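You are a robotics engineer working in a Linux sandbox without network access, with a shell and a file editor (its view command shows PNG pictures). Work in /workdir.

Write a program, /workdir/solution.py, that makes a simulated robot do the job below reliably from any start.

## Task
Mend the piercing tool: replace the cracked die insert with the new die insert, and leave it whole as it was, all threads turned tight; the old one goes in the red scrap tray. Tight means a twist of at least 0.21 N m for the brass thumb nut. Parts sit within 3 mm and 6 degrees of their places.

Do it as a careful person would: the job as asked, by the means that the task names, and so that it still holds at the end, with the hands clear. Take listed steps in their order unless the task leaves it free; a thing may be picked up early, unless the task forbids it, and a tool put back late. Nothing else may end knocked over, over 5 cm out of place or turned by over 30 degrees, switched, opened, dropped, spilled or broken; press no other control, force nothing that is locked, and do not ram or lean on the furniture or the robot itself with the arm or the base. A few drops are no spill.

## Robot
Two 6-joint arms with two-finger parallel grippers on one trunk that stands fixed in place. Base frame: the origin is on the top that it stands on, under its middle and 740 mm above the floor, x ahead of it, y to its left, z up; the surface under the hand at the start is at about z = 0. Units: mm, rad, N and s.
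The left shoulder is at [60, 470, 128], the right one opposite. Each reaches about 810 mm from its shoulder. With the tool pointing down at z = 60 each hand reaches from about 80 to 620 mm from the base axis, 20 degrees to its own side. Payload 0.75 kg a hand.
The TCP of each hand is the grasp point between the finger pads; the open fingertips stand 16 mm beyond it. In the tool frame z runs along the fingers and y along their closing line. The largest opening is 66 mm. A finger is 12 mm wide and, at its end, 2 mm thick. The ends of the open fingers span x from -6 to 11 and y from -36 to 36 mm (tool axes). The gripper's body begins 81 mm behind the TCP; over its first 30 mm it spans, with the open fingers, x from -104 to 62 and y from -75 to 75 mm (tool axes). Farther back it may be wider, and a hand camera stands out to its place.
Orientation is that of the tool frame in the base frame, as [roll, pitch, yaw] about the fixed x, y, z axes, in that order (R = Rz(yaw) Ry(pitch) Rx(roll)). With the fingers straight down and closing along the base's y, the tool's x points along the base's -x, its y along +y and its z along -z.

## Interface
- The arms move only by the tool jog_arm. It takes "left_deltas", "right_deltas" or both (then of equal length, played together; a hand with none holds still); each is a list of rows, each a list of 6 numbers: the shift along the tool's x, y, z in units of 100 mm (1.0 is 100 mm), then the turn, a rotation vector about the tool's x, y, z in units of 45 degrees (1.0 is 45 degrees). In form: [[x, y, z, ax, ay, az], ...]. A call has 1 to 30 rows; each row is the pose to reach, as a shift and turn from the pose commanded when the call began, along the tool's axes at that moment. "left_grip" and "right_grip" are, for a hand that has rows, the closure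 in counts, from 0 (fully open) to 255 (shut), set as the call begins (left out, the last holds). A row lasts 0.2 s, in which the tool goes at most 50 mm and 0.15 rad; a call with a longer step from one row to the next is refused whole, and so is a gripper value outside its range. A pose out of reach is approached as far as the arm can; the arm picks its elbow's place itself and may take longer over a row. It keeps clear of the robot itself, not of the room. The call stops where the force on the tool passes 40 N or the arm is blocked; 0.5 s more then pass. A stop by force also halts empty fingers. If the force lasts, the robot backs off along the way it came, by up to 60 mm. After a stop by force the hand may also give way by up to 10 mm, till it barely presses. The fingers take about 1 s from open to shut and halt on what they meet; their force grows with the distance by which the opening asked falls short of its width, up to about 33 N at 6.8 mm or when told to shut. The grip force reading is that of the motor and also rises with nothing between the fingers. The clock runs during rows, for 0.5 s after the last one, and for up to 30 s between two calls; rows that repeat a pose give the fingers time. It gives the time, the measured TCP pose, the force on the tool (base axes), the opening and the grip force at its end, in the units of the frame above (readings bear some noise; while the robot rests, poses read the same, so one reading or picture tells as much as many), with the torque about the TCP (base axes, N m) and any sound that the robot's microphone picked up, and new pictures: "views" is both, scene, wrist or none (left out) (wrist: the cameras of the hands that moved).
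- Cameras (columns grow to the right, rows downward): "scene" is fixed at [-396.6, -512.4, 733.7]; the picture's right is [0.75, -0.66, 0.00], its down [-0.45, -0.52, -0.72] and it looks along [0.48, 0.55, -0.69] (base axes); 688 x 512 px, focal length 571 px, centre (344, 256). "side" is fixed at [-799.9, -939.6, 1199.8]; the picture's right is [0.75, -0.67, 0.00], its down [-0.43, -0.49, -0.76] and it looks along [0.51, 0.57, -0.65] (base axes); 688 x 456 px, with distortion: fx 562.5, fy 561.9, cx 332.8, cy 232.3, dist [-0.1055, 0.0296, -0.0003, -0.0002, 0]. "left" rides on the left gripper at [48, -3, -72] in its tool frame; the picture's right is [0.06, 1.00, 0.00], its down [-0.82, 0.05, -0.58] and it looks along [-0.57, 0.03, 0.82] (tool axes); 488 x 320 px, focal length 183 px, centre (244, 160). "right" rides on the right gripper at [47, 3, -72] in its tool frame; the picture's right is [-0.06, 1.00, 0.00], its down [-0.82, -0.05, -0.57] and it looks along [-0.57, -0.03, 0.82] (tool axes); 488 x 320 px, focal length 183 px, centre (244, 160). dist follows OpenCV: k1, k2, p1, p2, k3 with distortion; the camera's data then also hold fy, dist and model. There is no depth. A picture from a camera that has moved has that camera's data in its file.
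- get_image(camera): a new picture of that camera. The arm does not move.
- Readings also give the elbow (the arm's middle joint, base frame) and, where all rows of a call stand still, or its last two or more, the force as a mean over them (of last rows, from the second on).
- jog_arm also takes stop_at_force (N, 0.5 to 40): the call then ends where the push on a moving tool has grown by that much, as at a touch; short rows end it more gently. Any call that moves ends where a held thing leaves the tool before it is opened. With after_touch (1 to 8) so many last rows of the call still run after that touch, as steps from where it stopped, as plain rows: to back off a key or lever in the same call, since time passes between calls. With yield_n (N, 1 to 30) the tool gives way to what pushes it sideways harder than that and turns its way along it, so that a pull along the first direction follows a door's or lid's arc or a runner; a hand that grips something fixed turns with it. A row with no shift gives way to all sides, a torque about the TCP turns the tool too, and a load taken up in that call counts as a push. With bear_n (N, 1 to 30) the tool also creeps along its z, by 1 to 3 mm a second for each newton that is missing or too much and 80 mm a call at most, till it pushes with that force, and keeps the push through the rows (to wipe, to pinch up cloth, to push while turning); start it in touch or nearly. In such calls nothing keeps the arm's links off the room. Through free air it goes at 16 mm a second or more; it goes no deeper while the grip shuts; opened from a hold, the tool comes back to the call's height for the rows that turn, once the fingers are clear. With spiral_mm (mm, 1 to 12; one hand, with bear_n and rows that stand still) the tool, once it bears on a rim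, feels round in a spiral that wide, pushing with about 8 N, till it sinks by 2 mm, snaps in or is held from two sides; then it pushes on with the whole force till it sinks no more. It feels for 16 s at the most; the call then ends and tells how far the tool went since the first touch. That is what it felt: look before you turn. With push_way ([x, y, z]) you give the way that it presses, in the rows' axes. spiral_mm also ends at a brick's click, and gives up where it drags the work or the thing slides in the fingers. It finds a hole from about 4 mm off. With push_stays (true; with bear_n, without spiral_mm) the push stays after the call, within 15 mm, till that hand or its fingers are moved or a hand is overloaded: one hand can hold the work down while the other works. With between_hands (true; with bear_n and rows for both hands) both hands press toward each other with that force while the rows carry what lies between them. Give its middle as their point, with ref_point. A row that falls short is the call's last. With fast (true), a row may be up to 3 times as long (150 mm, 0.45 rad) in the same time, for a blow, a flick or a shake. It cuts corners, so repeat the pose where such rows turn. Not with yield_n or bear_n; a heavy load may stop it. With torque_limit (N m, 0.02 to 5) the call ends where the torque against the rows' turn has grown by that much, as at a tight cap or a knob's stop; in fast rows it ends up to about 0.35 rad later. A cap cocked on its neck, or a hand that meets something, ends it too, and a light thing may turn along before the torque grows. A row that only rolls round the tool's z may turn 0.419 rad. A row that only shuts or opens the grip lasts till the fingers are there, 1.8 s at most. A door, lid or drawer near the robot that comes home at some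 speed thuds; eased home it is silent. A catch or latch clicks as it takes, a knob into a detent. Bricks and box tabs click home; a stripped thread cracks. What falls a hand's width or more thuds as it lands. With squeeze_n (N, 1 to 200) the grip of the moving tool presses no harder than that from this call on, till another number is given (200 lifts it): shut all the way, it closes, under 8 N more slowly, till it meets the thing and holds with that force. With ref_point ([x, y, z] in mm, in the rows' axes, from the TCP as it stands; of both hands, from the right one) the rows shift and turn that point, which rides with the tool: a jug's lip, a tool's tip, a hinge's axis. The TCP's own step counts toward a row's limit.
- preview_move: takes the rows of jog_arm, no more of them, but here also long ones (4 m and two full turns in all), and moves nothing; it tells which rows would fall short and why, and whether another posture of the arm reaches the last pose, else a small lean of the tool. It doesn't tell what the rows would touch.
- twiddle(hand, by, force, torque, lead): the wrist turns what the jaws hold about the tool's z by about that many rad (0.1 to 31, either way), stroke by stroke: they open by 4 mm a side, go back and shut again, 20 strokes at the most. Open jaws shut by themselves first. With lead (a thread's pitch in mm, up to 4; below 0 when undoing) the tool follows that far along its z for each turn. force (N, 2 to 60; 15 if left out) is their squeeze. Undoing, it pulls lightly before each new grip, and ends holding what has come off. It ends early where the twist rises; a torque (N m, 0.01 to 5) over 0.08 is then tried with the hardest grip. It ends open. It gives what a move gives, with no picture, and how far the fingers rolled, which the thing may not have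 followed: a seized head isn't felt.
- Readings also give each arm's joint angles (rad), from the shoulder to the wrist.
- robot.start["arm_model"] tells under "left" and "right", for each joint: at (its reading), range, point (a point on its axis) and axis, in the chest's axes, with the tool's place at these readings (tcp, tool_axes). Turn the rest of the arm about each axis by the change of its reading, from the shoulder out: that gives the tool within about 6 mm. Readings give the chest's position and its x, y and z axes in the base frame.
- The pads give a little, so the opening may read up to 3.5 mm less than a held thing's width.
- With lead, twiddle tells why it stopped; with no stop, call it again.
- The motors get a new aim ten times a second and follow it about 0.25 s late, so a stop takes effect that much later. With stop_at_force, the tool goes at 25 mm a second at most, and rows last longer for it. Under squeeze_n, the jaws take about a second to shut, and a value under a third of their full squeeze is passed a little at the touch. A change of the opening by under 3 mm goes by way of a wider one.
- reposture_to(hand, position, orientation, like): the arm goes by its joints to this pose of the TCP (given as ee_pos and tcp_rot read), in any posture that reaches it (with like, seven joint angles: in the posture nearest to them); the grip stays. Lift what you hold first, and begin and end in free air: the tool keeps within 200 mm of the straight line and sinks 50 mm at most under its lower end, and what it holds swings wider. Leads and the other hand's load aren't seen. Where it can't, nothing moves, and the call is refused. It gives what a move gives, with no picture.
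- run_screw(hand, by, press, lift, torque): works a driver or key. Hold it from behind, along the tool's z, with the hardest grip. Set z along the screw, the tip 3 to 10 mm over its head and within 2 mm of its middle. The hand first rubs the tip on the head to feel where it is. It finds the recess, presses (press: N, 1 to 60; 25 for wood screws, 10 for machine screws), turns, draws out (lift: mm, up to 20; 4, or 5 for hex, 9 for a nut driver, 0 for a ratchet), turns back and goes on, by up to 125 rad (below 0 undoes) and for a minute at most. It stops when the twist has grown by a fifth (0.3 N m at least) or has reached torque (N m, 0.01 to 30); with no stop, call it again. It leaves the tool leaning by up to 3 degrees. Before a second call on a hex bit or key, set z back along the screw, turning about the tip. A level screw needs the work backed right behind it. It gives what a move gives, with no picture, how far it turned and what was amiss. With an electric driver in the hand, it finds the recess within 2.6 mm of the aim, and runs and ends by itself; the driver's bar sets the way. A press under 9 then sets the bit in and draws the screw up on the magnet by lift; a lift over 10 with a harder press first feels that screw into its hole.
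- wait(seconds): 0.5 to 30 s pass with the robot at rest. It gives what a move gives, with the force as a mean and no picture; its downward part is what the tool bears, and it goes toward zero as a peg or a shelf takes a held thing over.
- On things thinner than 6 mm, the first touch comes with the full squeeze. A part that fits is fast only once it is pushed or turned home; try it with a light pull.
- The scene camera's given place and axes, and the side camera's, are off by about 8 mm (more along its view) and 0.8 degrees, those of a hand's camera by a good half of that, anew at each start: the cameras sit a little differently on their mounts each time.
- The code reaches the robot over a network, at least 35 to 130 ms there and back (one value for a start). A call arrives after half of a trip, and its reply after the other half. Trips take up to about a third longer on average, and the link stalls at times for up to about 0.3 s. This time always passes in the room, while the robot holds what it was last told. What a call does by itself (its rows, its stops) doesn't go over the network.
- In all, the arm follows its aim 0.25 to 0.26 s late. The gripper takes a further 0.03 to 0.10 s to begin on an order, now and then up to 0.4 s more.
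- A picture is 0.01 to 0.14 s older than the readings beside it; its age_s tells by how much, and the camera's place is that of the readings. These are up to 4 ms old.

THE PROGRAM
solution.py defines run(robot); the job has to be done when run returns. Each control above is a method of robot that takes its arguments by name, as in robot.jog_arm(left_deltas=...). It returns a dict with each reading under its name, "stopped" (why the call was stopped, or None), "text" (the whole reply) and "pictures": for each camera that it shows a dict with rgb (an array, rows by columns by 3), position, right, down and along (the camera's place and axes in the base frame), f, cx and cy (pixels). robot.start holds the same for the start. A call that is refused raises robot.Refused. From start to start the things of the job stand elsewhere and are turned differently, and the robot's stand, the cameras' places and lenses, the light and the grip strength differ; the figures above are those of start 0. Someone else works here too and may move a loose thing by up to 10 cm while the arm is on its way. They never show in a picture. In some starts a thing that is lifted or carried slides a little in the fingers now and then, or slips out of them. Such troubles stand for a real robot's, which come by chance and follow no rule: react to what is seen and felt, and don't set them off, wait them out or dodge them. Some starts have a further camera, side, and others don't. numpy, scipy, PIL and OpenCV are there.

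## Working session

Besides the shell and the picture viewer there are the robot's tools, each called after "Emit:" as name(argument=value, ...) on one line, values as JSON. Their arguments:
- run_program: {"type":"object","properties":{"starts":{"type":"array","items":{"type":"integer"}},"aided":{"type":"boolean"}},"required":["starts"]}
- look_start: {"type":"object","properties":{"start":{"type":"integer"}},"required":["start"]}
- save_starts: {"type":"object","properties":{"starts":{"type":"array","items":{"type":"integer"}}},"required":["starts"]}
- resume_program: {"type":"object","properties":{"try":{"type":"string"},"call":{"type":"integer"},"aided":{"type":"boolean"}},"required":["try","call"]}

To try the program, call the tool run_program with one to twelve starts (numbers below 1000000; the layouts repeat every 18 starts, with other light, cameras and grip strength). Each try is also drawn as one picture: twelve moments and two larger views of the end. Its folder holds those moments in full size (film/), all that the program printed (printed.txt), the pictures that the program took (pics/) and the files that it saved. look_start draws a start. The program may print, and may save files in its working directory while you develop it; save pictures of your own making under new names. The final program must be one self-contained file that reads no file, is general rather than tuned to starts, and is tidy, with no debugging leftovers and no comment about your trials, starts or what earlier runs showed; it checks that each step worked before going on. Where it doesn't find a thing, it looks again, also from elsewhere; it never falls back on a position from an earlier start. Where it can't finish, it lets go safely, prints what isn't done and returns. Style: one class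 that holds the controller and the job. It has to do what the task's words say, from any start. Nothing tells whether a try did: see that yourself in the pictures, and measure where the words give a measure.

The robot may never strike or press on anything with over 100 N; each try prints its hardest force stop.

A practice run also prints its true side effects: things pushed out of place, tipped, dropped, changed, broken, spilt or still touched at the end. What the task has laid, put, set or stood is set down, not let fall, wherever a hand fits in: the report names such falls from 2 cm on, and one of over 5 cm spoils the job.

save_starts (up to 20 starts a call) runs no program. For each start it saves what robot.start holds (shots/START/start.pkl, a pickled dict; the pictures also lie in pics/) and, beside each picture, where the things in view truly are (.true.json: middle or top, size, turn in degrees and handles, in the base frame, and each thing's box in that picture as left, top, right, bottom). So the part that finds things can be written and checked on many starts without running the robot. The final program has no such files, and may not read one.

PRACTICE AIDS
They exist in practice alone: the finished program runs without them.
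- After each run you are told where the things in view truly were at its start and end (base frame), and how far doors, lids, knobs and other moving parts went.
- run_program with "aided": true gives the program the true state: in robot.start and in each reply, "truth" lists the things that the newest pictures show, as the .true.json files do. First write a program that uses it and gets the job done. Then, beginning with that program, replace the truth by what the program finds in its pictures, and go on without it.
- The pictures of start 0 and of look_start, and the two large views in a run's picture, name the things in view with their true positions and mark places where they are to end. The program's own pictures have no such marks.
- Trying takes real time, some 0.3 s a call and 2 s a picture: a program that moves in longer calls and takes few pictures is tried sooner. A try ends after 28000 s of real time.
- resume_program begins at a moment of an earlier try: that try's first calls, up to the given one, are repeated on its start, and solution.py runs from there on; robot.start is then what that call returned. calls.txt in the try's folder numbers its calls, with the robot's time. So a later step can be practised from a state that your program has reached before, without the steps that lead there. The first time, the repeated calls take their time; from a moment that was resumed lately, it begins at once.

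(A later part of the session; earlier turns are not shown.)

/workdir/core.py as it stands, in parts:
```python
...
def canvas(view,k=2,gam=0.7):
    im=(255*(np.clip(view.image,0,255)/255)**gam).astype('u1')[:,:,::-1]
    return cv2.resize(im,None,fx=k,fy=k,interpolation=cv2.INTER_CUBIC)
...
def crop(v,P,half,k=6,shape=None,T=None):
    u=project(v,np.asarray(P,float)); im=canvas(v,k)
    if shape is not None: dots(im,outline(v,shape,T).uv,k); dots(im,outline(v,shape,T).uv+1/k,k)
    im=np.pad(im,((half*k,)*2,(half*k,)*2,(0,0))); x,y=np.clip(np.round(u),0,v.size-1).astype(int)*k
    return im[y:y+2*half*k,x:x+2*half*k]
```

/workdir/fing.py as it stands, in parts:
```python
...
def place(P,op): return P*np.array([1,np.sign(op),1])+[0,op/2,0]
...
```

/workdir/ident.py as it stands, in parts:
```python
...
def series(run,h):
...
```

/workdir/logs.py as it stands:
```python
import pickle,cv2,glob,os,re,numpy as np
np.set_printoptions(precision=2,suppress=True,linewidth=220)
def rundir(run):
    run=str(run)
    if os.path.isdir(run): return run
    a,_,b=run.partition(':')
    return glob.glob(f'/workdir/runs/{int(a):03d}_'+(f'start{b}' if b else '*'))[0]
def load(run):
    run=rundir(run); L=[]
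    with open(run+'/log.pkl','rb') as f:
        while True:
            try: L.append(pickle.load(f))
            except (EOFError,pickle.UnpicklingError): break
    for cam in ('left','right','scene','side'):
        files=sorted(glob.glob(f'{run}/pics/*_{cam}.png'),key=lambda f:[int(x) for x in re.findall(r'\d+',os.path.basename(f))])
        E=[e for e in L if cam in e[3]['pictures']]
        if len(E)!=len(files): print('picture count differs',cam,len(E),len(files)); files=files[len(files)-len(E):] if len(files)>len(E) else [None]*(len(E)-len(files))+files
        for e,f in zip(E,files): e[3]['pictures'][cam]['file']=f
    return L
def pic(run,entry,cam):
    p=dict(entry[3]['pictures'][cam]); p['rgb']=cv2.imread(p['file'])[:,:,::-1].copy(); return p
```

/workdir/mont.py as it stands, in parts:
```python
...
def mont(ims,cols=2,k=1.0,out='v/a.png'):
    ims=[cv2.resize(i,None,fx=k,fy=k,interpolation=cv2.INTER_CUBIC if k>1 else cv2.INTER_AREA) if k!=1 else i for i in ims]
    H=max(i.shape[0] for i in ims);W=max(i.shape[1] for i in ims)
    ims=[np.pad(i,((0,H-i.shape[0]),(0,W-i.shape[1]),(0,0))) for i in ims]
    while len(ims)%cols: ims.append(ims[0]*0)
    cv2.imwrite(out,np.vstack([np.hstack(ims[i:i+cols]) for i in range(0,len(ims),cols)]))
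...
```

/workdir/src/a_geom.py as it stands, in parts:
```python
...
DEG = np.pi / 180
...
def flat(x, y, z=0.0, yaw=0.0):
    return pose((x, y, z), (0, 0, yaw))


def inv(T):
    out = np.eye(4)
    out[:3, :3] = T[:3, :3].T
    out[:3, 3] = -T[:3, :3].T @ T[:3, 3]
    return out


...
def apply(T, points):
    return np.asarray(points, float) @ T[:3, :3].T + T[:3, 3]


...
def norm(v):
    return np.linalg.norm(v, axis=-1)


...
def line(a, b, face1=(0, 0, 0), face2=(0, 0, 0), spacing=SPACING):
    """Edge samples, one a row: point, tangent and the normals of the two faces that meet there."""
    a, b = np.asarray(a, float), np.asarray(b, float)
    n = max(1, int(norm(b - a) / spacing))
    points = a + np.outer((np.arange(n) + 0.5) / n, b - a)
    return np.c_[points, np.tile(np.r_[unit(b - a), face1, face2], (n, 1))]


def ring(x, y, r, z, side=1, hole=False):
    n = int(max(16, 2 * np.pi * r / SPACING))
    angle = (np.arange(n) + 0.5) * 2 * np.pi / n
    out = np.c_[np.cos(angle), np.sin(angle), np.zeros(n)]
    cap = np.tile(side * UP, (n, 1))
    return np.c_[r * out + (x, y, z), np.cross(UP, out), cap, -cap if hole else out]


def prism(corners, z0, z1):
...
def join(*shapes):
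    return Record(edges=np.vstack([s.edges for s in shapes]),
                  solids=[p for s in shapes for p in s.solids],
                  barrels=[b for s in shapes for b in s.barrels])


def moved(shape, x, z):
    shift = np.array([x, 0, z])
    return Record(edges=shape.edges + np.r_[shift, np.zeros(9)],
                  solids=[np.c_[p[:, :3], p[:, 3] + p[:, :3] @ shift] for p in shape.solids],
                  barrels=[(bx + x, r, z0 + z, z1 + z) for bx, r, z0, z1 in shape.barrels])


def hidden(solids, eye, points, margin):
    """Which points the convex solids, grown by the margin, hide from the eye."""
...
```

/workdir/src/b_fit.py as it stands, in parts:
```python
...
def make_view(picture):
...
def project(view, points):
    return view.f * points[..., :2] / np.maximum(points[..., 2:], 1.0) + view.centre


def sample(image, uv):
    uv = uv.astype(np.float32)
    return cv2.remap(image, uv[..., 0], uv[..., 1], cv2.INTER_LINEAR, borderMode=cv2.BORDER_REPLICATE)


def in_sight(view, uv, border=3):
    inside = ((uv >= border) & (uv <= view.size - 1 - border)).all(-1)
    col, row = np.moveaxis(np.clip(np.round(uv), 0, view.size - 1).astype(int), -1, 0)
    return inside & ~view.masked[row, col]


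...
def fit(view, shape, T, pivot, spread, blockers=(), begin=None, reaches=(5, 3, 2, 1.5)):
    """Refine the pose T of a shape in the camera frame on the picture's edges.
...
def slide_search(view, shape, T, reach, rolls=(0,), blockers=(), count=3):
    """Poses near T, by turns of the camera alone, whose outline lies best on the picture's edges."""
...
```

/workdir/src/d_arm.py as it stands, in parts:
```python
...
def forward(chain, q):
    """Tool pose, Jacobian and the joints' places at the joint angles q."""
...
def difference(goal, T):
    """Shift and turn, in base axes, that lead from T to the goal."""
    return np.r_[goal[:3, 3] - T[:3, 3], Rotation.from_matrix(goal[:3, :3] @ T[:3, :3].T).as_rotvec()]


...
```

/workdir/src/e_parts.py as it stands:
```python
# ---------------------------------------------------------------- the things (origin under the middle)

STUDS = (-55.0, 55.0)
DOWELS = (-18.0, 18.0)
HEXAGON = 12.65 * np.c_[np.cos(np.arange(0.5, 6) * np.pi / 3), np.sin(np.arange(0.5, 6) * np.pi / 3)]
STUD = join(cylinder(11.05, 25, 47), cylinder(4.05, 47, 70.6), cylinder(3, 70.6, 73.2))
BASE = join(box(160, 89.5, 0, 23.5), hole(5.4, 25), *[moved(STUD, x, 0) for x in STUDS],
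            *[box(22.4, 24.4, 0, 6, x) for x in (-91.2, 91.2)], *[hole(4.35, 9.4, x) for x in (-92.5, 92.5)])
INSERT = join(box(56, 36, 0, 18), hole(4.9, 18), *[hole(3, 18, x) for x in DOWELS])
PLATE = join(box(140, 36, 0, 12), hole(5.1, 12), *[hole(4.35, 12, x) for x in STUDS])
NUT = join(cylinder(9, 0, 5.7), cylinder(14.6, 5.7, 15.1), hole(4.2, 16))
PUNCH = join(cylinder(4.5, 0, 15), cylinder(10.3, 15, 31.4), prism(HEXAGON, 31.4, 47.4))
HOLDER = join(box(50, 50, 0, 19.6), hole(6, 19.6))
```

```bash
cd /workdir
cat > t12.py <<'E'
from ident import *
from scipy.optimize import least_squares
for run in ('8:17','8:2'):
    ch,S=series(run,'right'); S=S[5:]
    qa=np.array([s.qa for s in S])
    for j in range(6):
        g=np.linspace(.0013,.0022,2000); c=np.exp(2j*np.pi*qa[:,j][:,None]/g).mean(0); k=abs(c).argmax(); print('grid %.5f %.2f'%(g[k],abs(c[k])),end='; ')
        ph=np.angle(c[k])/2/np.pi*g[k]; qa[:,j]=np.round((qa[:,j]-ph)/g[k])*g[k]+ph
    res=np.array([difference(s.T,forward(ch,q)[0]) for s,q in zip(S,qa)]); print('\npose - FK(joints)',res.std(0)*(1,1,1,1000,1000,1000))
    # dynamic model
    for j in range(6):
        def sim(p):
            bias,band,rate=p; out=[]
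            for a,s in zip(S,S[1:]):
                q=a.q[j]*1000; c=np.r_[a.qc[j],s.path[:,j]]*1000-bias; c=np.r_[np.interp(np.arange(.5,len(c)-.9,.5),np.arange(len(c)),c),[c[-1]]*4]
                for x in c:
                    q=np.clip(q,x-band,x+band); q+=(x-q)*(1-np.exp(-.1*rate))
                out.append(s.q[j]*1000-q)
            return np.array(out)
        b0=np.median([s.qc[j]-s.q[j] for s in S])*1000
        r=least_squares(sim,[b0,[3,15,8,4,4,4][j],.1],diff_step=1e-2); print(j+1,'band %.1f rate %.2f/s rms %.2f'%(r.x[1],r.x[2],r.fun.std()),'lag1 %.2f'%np.corrcoef(r.fun[1:],r.fun[:-1])[0,1])
E
python3 t12.py
```

```text
grid 0.00176 0.61; grid 0.00175 0.61; grid 0.00174 0.60; grid 0.00178 0.67; grid 0.00179 0.60; grid 0.00174 0.49; 
pose - FK(joints) [0.22 0.23 0.25 0.98 0.75 0.94]
1 band 3.3 rate 0.36/s rms 1.60 lag1 0.23
2 band 17.0 rate 0.07/s rms 1.61 lag1 0.09
3 band 8.4 rate 0.17/s rms 1.77 lag1 0.10
4 band 2.8 rate 0.52/s rms 1.63 lag1 0.07
5 band 4.8 rate 0.37/s rms 2.25 lag1 0.08
6 band 2.5 rate 0.01/s rms 3.21 lag1 0.15
grid 0.00175 0.58; grid 0.00175 0.56; grid 0.00175 0.53; grid 0.00177 0.66; grid 0.00174 0.58; grid 0.00174 0.61; 
pose - FK(joints) [0.2  0.21 0.24 0.97 0.86 1.01]
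1 band 3.9 rate 0.51/s rms 1.42 lag1 0.20
2 band 14.5 rate 0.08/s rms 1.70 lag1 0.22
3 band 10.4 rate 0.22/s rms 1.87 lag1 0.17
4 band 5.2 rate 0.76/s rms 1.67 lag1 0.13
5 band 3.1 rate 0.41/s rms 2.49 lag1 0.05
6 band 2.2 rate 0.00/s rms 3.04 lag1 0.20
```

```bash
cd /workdir && cat > t13.py <<'E'
from ident import *
for run in ('8:17',):
    ch,S=series(run,'right'); S=S[5:]; L={e[0]:e[3] for e in load(run)}
    d=np.array([s.qc-s.q for s in S])*1000; d-=d.mean(0); tau=np.array([s.tau for s in S]); tau-=tau.mean(0)
    W=np.array([np.r_[L[s.n]['right_contact_force'],L[s.n]['right_moment']] for s in S]); print('W std',W.std(0)); W-=W.mean(0)
    K=np.linalg.lstsq(d,W,rcond=None)[0]; print((K*(1,1,1,100,100,100)).T); print('W res',(W-d@K).std(0))
    K=np.linalg.lstsq(W,d,rcond=None)[0]; print('d std',d.std(0),'d res',(d-W@K).std(0))
    hold=[i for i,s in enumerate(S) if i and abs(s.qc-S[i-1].qc).max()<1e-6]
    print('hold: dW',np.std([W[i]-W[i-1] for i in hold],0),'dq',np.std([S[i].q-S[i-1].q for i in hold],0)*1000,'dqa',np.std([S[i].qa-S[i-1].qa for i in hold],0)*1000)
    P=dict(zip(range(6),[(3.3,.36),(17,.07),(8.4,.17),(3.5,.5),(4.8,.37),(2.5,.01)])); res=[]
    for a,s in zip(S,S[1:]):
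        r=[]
        for j in range(6):
            band,rate=P[j]; bias=np.median([x.qc[j]-x.q[j] for x in S])*1000
            q=a.q[j]*1000; c=np.r_[a.qc[j],s.path[:,j]]*1000-bias; c=np.r_[np.interp(np.arange(.5,len(c)-.9,.5),np.arange(len(c)),c),[c[-1]]*4]
            for x in c: q=np.clip(q,x-band,x+band); q+=(x-q)*(1-np.exp(-.1*rate))
            r.append(s.q[j]*1000-q)
        res.append(r)
    res=np.array(res); print(np.corrcoef(res.T)); J=forward(ch,S[9].q)[1]; print('cart',(res@J.T).std(0)*(.001,.001,.001,1,1,1))
E
python3 t13.py
```

```text
W std [2.42 5.46 3.11 0.29 0.14 0.04]
[[ 0.29 -0.2   0.41  0.14  0.17 -0.08]
 [ 0.13 -0.5   0.98  0.25  0.41 -0.04]
 [ 0.02  0.18  0.68  0.16  0.2  -0.03]
 [-0.39  0.81 -3.73 -2.63  0.32  0.17]
 [ 0.99 -0.34  1.6  -0.01 -0.15 -0.89]
 [-0.2  -0.02 -0.04  0.39  0.11  0.41]]
W res [1.4  2.98 1.77 0.24 0.12 0.03]
d std [2.16 7.06 3.71 1.87 3.03 3.73] d res [1.98 2.1  2.26 1.83 2.69 3.61]
hold: dW [0.86 1.33 0.95 0.06 0.03 0.03] dq [0.62 0.42 0.83 0.82 0.78 0.99] dqa [0.61 0.77 1.03 0.87 0.64 0.57]
[[ 1.    0.02  0.08 -0.62 -0.23  0.62]
 [ 0.02  1.   -0.59 -0.01  0.23 -0.06]
 [ 0.08 -0.59  1.   -0.01 -0.59  0.12]
 [-0.62 -0.01 -0.01  1.    0.09 -0.61]
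 [-0.23  0.23 -0.59  0.09  1.   -0.16]
 [ 0.62 -0.06  0.12 -0.61 -0.16  1.  ]]
cart [0.39 0.47 0.45 2.01 1.64 2.38]
```

```bash
cd /workdir
cat > shotlib.py <<'E'
from core import *
import json
NAMES={'tool':'stripper plate','new':'new die insert','tray':'red scrap tray','leaflet':'leaflet'}
def truth(n):
    T={}
    for m in (n%18,n%18+18):
      for c in('scene','side','left','right'):
        for t in json.load(open(f'/workdir/shots/{m}/pics/000_{c}.true.json'))['things']: T[t['name']]=t
    out={k:flat(*T[v]['centre'][:2],0,T[v]['yaw']*DEG) for k,v in NAMES.items() if v in T}
    out['holder']=out['tool']@flat(200,70); return out
def start(n): return pickle.load(open(f'/workdir/shots/{n}/start.pkl','rb'))
E
python3 - <<'E'
from shotlib import *
ims=[]
for n,c in((8,'scene'),(1,'scene'),(9,'scene'),(34,'scene'),(12,'side'),(16,'side')):
    v=make_view(start(n)['pictures'][c]); t=truth(n)
    ims.append(crop(v,apply(inv(v.T)@t['tray'],(0,0,15)),70 if c=='scene' else 35,2 if c=='scene' else 4))
L=load('5:17'); E=[e for e in L if 'left' in e[3]['pictures']]; 
for e in (E[8],E[12]): ims.append(canvas(make_view(pic('5:17',e,'left')),1)[20:300,100:380])
mont(ims,4)
print({n:truth(n).get('leaflet',np.eye(4))[:2,3] for n in (1,15)})
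s=start(0); print(s.keys()); print(s['arm_model']['right']['range'])
E
```

```text
{1: array([0., 0.]), 15: array([0., 0.])}
dict_keys(['stopped', 'text', 't', 'left_ee_pos', 'left_tcp_rot', 'left_contact_force', 'left_moment', 'left_opening', 'left_finger_force', 'left_joint angles', 'left_elbow', 'right_ee_pos', 'right_tcp_rot', 'right_contact_force', 'right_moment', 'right_opening', 'right_finger_force', 'right_joint angles', 'right_elbow', 'chest position', 'chest axes', 'pictures', 'arm_model'])
[[-3.05433, 3.05433], [-1.81514, 1.22173], [0.0, 0.0], [0.03491, 3.10669], [-3.05433, 3.05433], [-1.8326, 2.19911], [-3.05433, 3.05433]]
```

View /workdir/v/a.png

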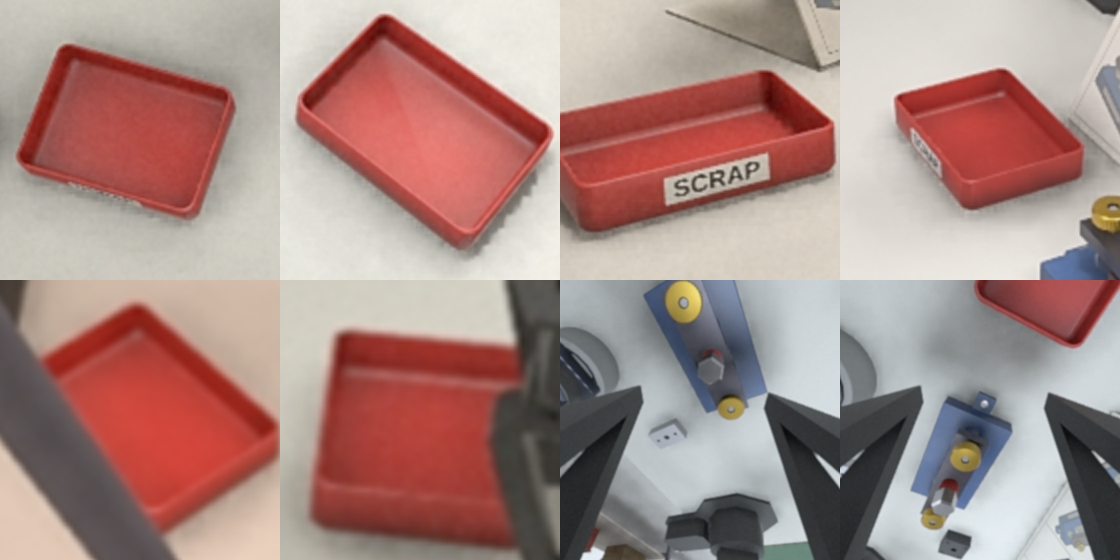

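```bash
cd /workdir && cat > src/f_search.py <<'E'
# ---------------------------------------------------------------- finding things on the table

def shades(view):
    """Warmth, greenness and brightness of each pixel, as logarithms and against the table's white."""
    logs = np.log(view.image + 6)
    light = logs.mean(2)
    logs -= np.median(logs[~view.masked & (light >= np.median(light[~view.masked]))], 0)
    return logs @ np.float32([[1, -0.5, 1 / 3], [0, 1, 1 / 3], [-1, -0.5, 1 / 3]])


def from_above(view, image, grid, z):
    points = apply(inv(view.T), np.dstack([*grid, np.full(grid[0].shape, z)]))
    uv = project(view, points)
    return sample(image, uv), in_sight(view, uv) & (points[..., 2] > 8)


def edge_field(image, valid):
    """Edge strength and doubled direction as a complex number, so that clutter cancels out."""
    slope = cv2.Sobel(image, cv2.CV_32F, 1, 0, scale=0.125) + 1j * cv2.Sobel(image, cv2.CV_32F, 0, 1, scale=0.125)
    field = (slope ** 2).sum(2) * cv2.erode(valid.astype(np.uint8), None)
    field = field / (np.abs(field) + 60)
    return cv2.GaussianBlur(field.real, (0, 0), 0.8), cv2.GaussianBlur(field.imag, (0, 0), 0.8)


def colour_share(view, thing, T):
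    """The share of the thing's picture, at T in the camera frame, that has its colour."""
    mask = np.zeros(view.masked.shape, np.uint8)
    uv = np.clip(project(view, apply(T, thing.shape.edges[::3, :3])), -2000, 2000)
    cv2.fillConvexPoly(mask, cv2.convexHull(np.round(uv).astype(np.int32)), 1)
    inside = (cv2.erode(mask, None) > 0) & ~view.masked
    return (cv2.inRange(shades(view), *thing.colour)[inside] > 0).sum() / (inside.sum() + 1)


def search(view, thing, centre, radius, blockers=(), count=6):
    """Places within the radius where the thing may lie on the table, the likeliest first."""
    shape = thing.shape
    size = norm(shape.edges[:, :2]).max()
    cell = max(size / 30, radius / 250, 0.7 * norm(view.T[:3, 3] - (*centre, 0)) / view.f)
    pad = int(size / cell) + 2
    steps = np.arange(-int(radius / cell) - pad, int(radius / cell) + pad + 1) * cell
    grid, span = np.meshgrid(centre[0] + steps, centre[1] + steps), len(steps) - 2 * pad
    blur = 0.4 * cell * view.f / norm(view.T[:3, 3] - (*centre, 0))
    image = cv2.GaussianBlur(view.image, (0, 0), blur)
    level = shape.edges[np.abs(shape.edges[:, 5]) < 0.1]
    level = level[::1 + len(level) // 200]
    fields = {z: edge_field(*from_above(view, image, grid, z)) for z in np.unique(level[:, 2].round())}
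    best, best_yaw = np.zeros((span, span), np.float32), np.zeros((span, span))
    for yaw in np.arange(0, thing.symmetry, 2.5 * cell / size):
        seen = level[~hidden(shape.solids, apply(inv(flat(*centre, 0, yaw)), view.T[:3, 3]), level[:, :3], -0.05)]
        spots = (apply(flat(0, 0, 0, yaw), seen[:, :3])[:, :2] / cell).round().astype(int) + pad
        total = np.zeros_like(best)
        for (col, row), z, slant in zip(spots, seen[:, 2].round(), 2 * (np.arctan2(seen[:, 4], seen[:, 3]) + yaw)):
            for field, weight in zip(fields[z], (np.cos(slant), np.sin(slant))):
                total -= np.float32(weight / len(seen)) * field[row:row + span, col:col + span]
        best_yaw[total > best] = yaw
        best = np.maximum(best, total)
    tint, valid = from_above(view, cv2.inRange(shades(view), *thing.colour), grid, np.median(level[:, 2]))
    tint = cv2.blur(np.float32(tint > 0) * valid, (pad, pad)) / (cv2.blur(np.float32(valid), (pad, pad)) + 0.01)
    best *= np.minimum(tint / 0.3, 1)[pad:-pad, pad:-pad]
    peaks = np.argwhere((best == cv2.dilate(best, np.ones((9, 9), np.uint8))) & (best > 0.03))
    places = []
    for row, col in sorted(peaks, key=lambda peak: -best[tuple(peak)])[:count]:
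        T = inv(view.T) @ flat(grid[0][0, col + pad], grid[1][row + pad, 0], 0, best_yaw[row, col])
        found = fit(view, shape, T, T, (8, 8, 0.012 * norm(T[:3, 3]), 0.012, 0.012, 0.2), blockers)
        found.rough, found.tint = best[row, col], colour_share(view, thing, found.T)
        found.merit = found.score * min(found.tint / 0.35, 1)
        found.T = view.T @ found.T
        places.append(found)
    return sorted(places, key=lambda place: -place.merit)


E
python3 - <<'E'
s=open('/workdir/src/e_parts.py').read().rstrip()+'''
TRAY = prism([(x * 64 + 11 * np.cos(a), y * 44 + 11 * np.sin(a))
              for k, (x, y) in enumerate([(1, 1), (-1, 1), (-1, -1), (1, -1)])
              for a in (k + np.array([0, 0.5, 1])) * np.pi / 2], 1, 29.5)

# Lower and upper bounds of warmth, greenness and brightness.
BLUE = ((-3, -0.4, -2.2), (-0.3, 0.4, 0.1))
RED = ((0.5, -2, -2), (4, -0.2, 0.1))
BRASS = ((0.3, 0.02, -2), (4, 1.5, 0.5))
BROWN = ((0.08, -0.4, -2.2), (1.2, 0.1, -0.2))
DARK = ((-0.3, -0.2, -3), (0.2, 0.15, -0.45))
STEEL = ((-0.25, -0.12, -0.75), (0.12, 0.12, 0.6))
PAPER = ((-0.15, -0.15, -0.8), (0.25, 0.15, 0.5))


'''
open('/workdir/src/e_parts.py','w').write(s)
E
cat > t14.py <<'E'
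from shotlib import *
import time,sys
from multiprocessing import Pool
cv2.setNumThreads(1)
TOOL=join(BASE,moved(INSERT,0,25),moved(PLATE,0,47),*[moved(NUT,x,59) for x in STUDS],moved(PUNCH,0,44))
TH=dict(tool=Record(shape=TOOL,symmetry=np.pi,colour=BLUE),tray=Record(shape=TRAY,symmetry=np.pi,colour=RED),holder=Record(shape=HOLDER,symmetry=np.pi/2,colour=DARK),new=Record(shape=INSERT,symmetry=np.pi,colour=STEEL))
def job(n):
    s=start(n); t=truth(n); o=''
    for c in sys.argv[1:]:
        v=make_view(s['pictures'][c]); o+='%2d %s'%(n,c[:2]); t0=time.time()
        for k,th in TH.items():
            R=search(v,th,(200,0),480); d=[norm((f.T-t[k])[:2,3]) for f in R]; good=[i for i,x in enumerate(d) if x<55]; bad=[f.merit for f,x in zip(R,d) if x>=55]
            o+=' | '+k[:2]+(' %2.0f %.2f t%.2f'%(d[good[0]],R[good[0]].merit,R[good[0]].tint) if good else ' --           ')+' f%.2f'%max(bad+[0])+('!' if not good or good[0] else ' ')
        o+=' %.1fs\n'%(time.time()-t0)
    return o
print(''.join(Pool(2).map(job,range(36))))
E
OMP_NUM_THREADS=1 python3 t14.py scene
```

```text
 0 sc | to 12 0.89 t0.47 f0.20  | tr 13 0.62 t0.50 f0.32  | ho 11 0.98 t1.00 f0.55  | ne  4 0.84 t0.97 f0.67  6.0s
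 1 sc | to 21 0.92 t0.48 f0.22  | tr 21 0.83 t0.96 f0.24  | ho 17 0.70 t0.99 f0.65  | ne 14 1.00 t0.93 f0.51  5.9s
 2 sc | to 10 0.93 t0.41 f0.22  | tr 14 0.67 t0.66 f0.38  | ho  9 0.95 t1.00 f0.54  | ne 10 0.99 t0.97 f0.61  4.9s
 3 sc | to 17 0.92 t0.49 f0.20  | tr 22 0.54 t0.58 f0.19  | ho 15 0.98 t1.00 f0.33  | ne 16 0.98 t0.96 f0.61  4.1s
 4 sc | to 13 0.89 t0.47 f0.42  | tr  7 0.97 t1.00 f0.28  | ho 14 1.00 t1.00 f0.42  | ne 13 0.98 t0.98 f0.72  5.1s
 5 sc | to 20 0.93 t0.42 f0.29  | tr 17 0.72 t0.90 f0.43  | ho --            f0.61! | ne 11 0.96 t0.96 f0.62  5.0s
 6 sc | to  7 0.91 t0.40 f0.15  | tr 14 0.97 t0.99 f0.30  | ho  9 1.00 t1.00 f0.49  | ne  8 1.00 t0.99 f0.71  5.1s
 7 sc | to 12 0.90 t0.47 f0.13  | tr 11 0.55 t0.46 f0.22  | ho 14 0.99 t1.00 f0.42  | ne 13 0.85 t0.97 f0.63  5.6s
 8 sc | to 16 0.78 t0.49 f0.37  | tr 20 0.85 t0.98 f0.32  | ho 17 0.95 t1.00 f0.66  | ne 16 1.00 t0.95 f0.74  4.9s
 9 sc | to --            f0.17! | tr  9 0.59 t0.84 f0.34  | ho 15 0.70 t1.00 f0.65  | ne --            f0.66! 4.1s
10 sc | to 23 0.90 t0.45 f0.13  | tr 29 0.63 t0.60 f0.33  | ho 21 0.99 t1.00 f0.40  | ne 20 0.94 t0.96 f0.63  4.7s
11 sc | to  9 0.91 t0.45 f0.24  | tr 11 0.83 t0.95 f0.34  | ho  8 0.97 t1.00 f0.52  | ne  7 0.99 t0.96 f0.46  4.5s
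12 sc | to 19 0.86 t0.42 f0.27  | tr 16 0.59 t0.50 f0.53  | ho 12 0.97 t1.00 f0.44  | ne 11 0.98 t0.96 f0.52  4.4s
13 sc | to 18 0.89 t0.52 f0.16  | tr 25 0.76 t0.96 f0.32  | ho 16 0.98 t1.00 f0.58  | ne 13 0.86 t0.96 f0.48  5.1s
14 sc | to 11 0.93 t0.42 f0.15  | tr 11 0.79 t0.86 f0.36  | ho 13 0.75 t1.00 f0.55  | ne 13 1.00 t0.96 f0.34  4.5s
15 sc | to  6 0.81 t0.47 f0.36  | tr 11 0.81 t0.96 f0.29  | ho  8 0.95 t1.00 f0.62  | ne  4 0.95 t0.99 f0.62  5.0s
16 sc | to 29 0.89 t0.44 f0.28  | tr 30 0.86 t0.94 f0.22  | ho 28 0.97 t1.00 f0.44  | ne 27 0.98 t0.96 f0.80  5.3s
17 sc | to 16 0.78 t0.44 f0.31  | tr 28 0.82 t0.89 f0.36  | ho 16 0.99 t1.00 f0.68  | ne 15 0.97 t0.98 f0.61  5.2s
18 sc | to  5 0.89 t0.48 f0.18  | tr  6 0.57 t0.54 f0.37  | ho  8 0.98 t1.00 f0.41  | ne 12 0.98 t0.97 f0.71  4.6s
19 sc | to 11 0.87 t0.47 f0.23  | tr 29 0.20 t0.52 f0.43! | ho  9 0.96 t1.00 f0.62  | ne 15 0.95 t0.97 f0.56  6.0s
20 sc | to  4 0.90 t0.44 f0.17  | tr  8 0.56 t0.69 f0.28  | ho  1 0.96 t1.00 f0.50  | ne  8 0.99 t0.96 f0.60  4.8s
21 sc | to 12 0.92 t0.48 f0.32  | tr 20 0.66 t0.51 f0.35  | ho  9 0.99 t1.00 f0.56  | ne  7 0.91 t0.95 f0.68  4.8s
22 sc | to 12 0.81 t0.37 f0.18  | tr 13 0.63 t0.89 f0.35  | ho --            f0.63! | ne  9 0.98 t0.97 f0.54  5.7s
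23 sc | to  5 0.90 t0.45 f0.20  | tr 24 0.78 t0.94 f0.18  | ho  3 0.97 t1.00 f0.52  | ne  1 0.94 t0.96 f0.48  5.1s
24 sc | to 12 0.86 t0.42 f0.19  | tr  5 0.65 t0.86 f0.35  | ho 13 0.97 t1.00 f0.65  | ne  6 0.99 t0.96 f0.68  5.2s
25 sc | to 15 0.63 t0.28 f0.22  | tr 26 0.84 t0.93 f0.28  | ho 15 1.00 t1.00 f0.55  | ne 11 0.99 t0.96 f0.58  6.0s
26 sc | to --            f0.15! | tr 10 0.83 t0.86 f0.47  | ho --            f0.67! | ne 18 0.98 t0.98 f0.63  4.6s
27 sc | to 16 0.76 t0.30 f0.19  | tr 20 0.93 t0.98 f0.19  | ho 19 0.98 t1.00 f0.56  | ne 17 1.00 t0.97 f0.68  5.4s
28 sc | to 11 0.80 t0.35 f0.25  | tr  7 0.85 t0.99 f0.05  | ho 11 0.98 t1.00 f0.53  | ne 11 0.81 t0.97 f0.58  5.0s
29 sc | to 10 0.91 t0.40 f0.11  | tr 11 0.70 t0.52 f0.32  | ho  8 0.93 t1.00 f0.50  | ne  8 0.98 t0.97 f0.58  5.5s
30 sc | to 21 0.95 t0.50 f0.24  | tr 15 0.63 t0.83 f0.32  | ho 12 0.97 t1.00 f0.44  | ne 11 0.98 t0.96 f0.55  5.2s
31 sc | to  4 0.88 t0.53 f0.22  | tr 10 0.77 t0.95 f0.41  | ho --            f0.66! | ne 15 1.00 t0.96 f0.73  5.2s
32 sc | to 11 0.94 t0.45 f0.20  | tr 10 0.81 t0.92 f0.15  | ho 12 0.97 t1.00 f0.46  | ne  9 0.97 t0.95 f0.56  6.0s
33 sc | to 24 0.84 t0.44 f0.14  | tr 25 0.79 t0.93 f0.22  | ho 26 0.90 t0.99 f0.54  | ne 22 0.97 t0.97 f0.32  6.0s
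34 sc | to  8 0.94 t0.49 f0.20  | tr 18 0.87 t0.97 f0.31  | ho  7 0.97 t1.00 f0.46  | ne  7 0.99 t0.95 f0.58  6.1s
35 sc | to  8 0.89 t0.43 f0.24  | tr 24 0.78 t0.81 f0.15  | ho 23 0.62 t1.00 f0.72! | ne  3 0.97 t0.96 f0.76  5.7s
```

```bash
cd /workdir
cat > t15.py <<'E'
from shotlib import *
from scipy.optimize import least_squares
def sheet(P):
    a,b=np.array([0,P['y0'],P['z0']]),np.array([0,P['y1'],P['z1']]); w=np.array([P['w']/2,0,0])
    return Record(edges=np.vstack([line(a-w,a+w,spacing=6.1),line(b-w,b+w,spacing=6.1),line(a-w,b-w,spacing=6.1),line(a+w,b+w,spacing=6.1)]),solids=[],barrels=[])
TOOL=join(BASE,moved(INSERT,0,25),moved(PLATE,0,47),*[moved(NUT,x,59) for x in STUDS],moved(PUNCH,0,44))
P=dict(w=420,y0=-96,z0=1,y1=37,z1=265); ims=[]
for n,c in((0,'scene'),(9,'scene'),(5,'scene'),(16,'side'),(1,'scene'),(15,'scene')):
    v=make_view(start(n)['pictures'][c]); t=truth(n); T=inv(v.T)@t['tool']
    best=max([fit(v,TOOL,T,np.eye(4),[6,6,10,.012,.012,.012],begin=b) for b in slide_search(v,TOOL,T,25)],key=lambda f:f.score); v.T=t['tool']@inv(best.T)
    im=canvas(v,1)
    def d(p,col):
        for u in project(v,apply(inv(v.T),p)): cv2.circle(im,tuple(int(x) for x in u.round()),1,col,-1)
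    if 'leaflet' in t: d(apply(t['leaflet'],sheet(P).edges[:,:3]),(0,255,0)); d(apply(t['leaflet'],[(210,96,0),(-210,96,0)]),(0,0,255))
    d(np.r_[ring(0,0,42,0),ring(0,0,42,45)][::4,:3],(0,255,0)); d([(x,0,z) for x in (0,-50,-100) for z in range(0,601,50)],(0,255,255))
    ims.append(im)
mont(ims,3,0.72)
E
python3 t15.py
```

```text
(no output)
```

View /workdir/v/a.png

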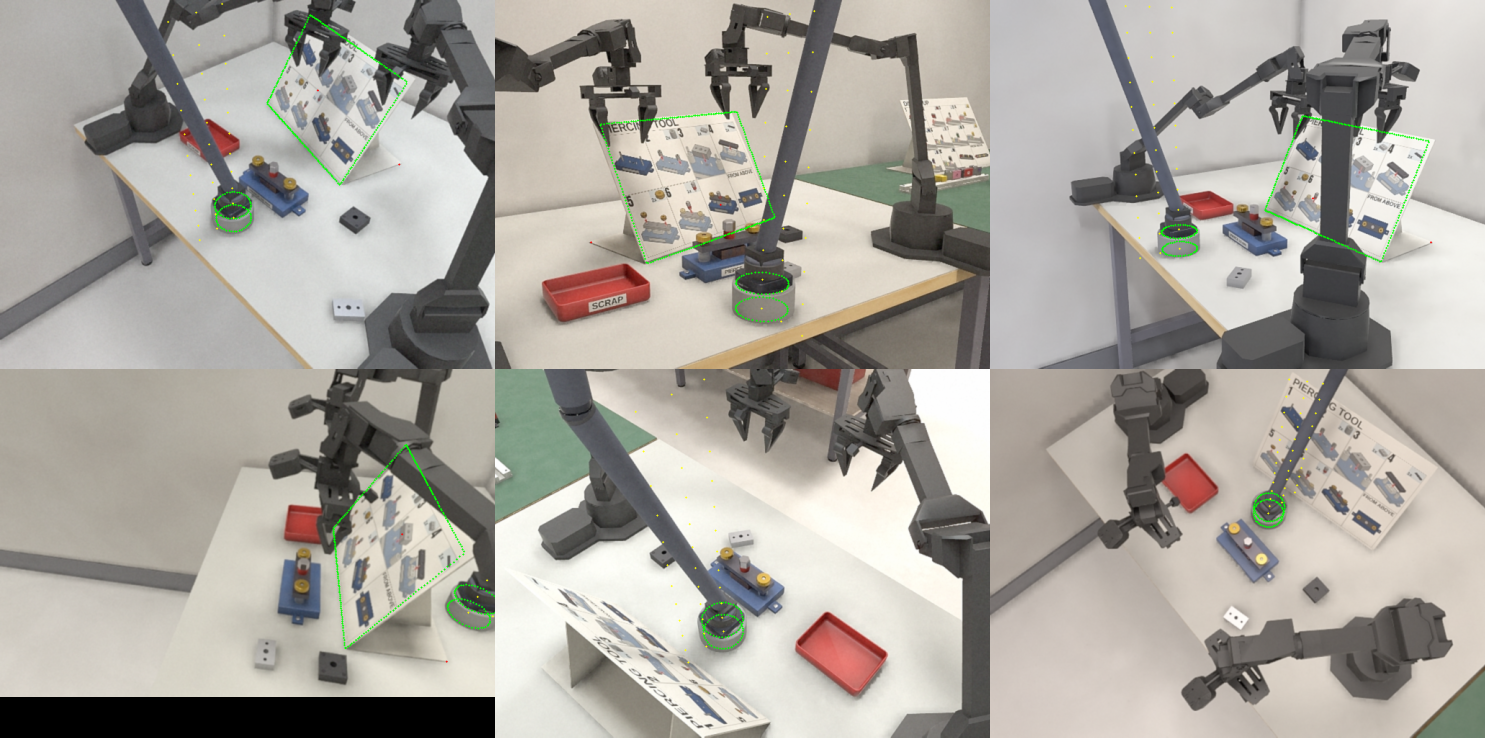

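```bash
cd /workdir && ls && wc -l src/*.py *.py
```

```text
__pycache__
chk.py
ck_bare.pkl
ck_insert.pkl
ck_nut.pkl
ck_nutoff.pkl
ck_nuton.pkl
ck_plate.pkl
ck_snug.pkl
core.py
devlib.py
devx.py
dump.py
exp1.py
exp2.py
exp3.py
exp4.py
exp5.py
exp6.py
exp7.py
exp8.py
exp9.py
fing.py
finger.pkl
hand_obs.pkl
ident.py
logs.py
mk.sh
mont.py
pics
rec.py
runs
shotlib.py
shots
solution.py
src
start0
t1.py
t10.py
t11.py
t12.py
t13.py
t14.py
t15.py
t2.py
t3.py
t4.py
t5.py
t6.py
t7.py
t8.py
t9.py
v
   135 src/a_geom.py
   152 src/b_fit.py
    32 src/c_fingers.py
    50 src/d_arm.py
    27 src/e_parts.py
    71 src/f_search.py
   197 src/g_control.py
    14 chk.py
    56 core.py
    40 devlib.py
    71 devx.py
    10 dump.py
    28 exp1.py
    28 exp2.py
    21 exp3.py
    15 exp4.py
    22 exp5.py
    21 exp6.py
    25 exp7.py
    21 exp8.py
    11 exp9.py
    81 fing.py
    29 ident.py
    21 logs.py
    23 mont.py
    13 rec.py
    11 shotlib.py
   686 solution.py
    21 t1.py
    22 t10.py
    13 t11.py
    21 t12.py
    19 t13.py
    16 t14.py
    17 t15.py
    29 t2.py
    25 t3.py
    18 t4.py
    34 t5.py
    23 t6.py
    15 t7.py
    11 t8.py
    35 t9.py
  2230 total
```

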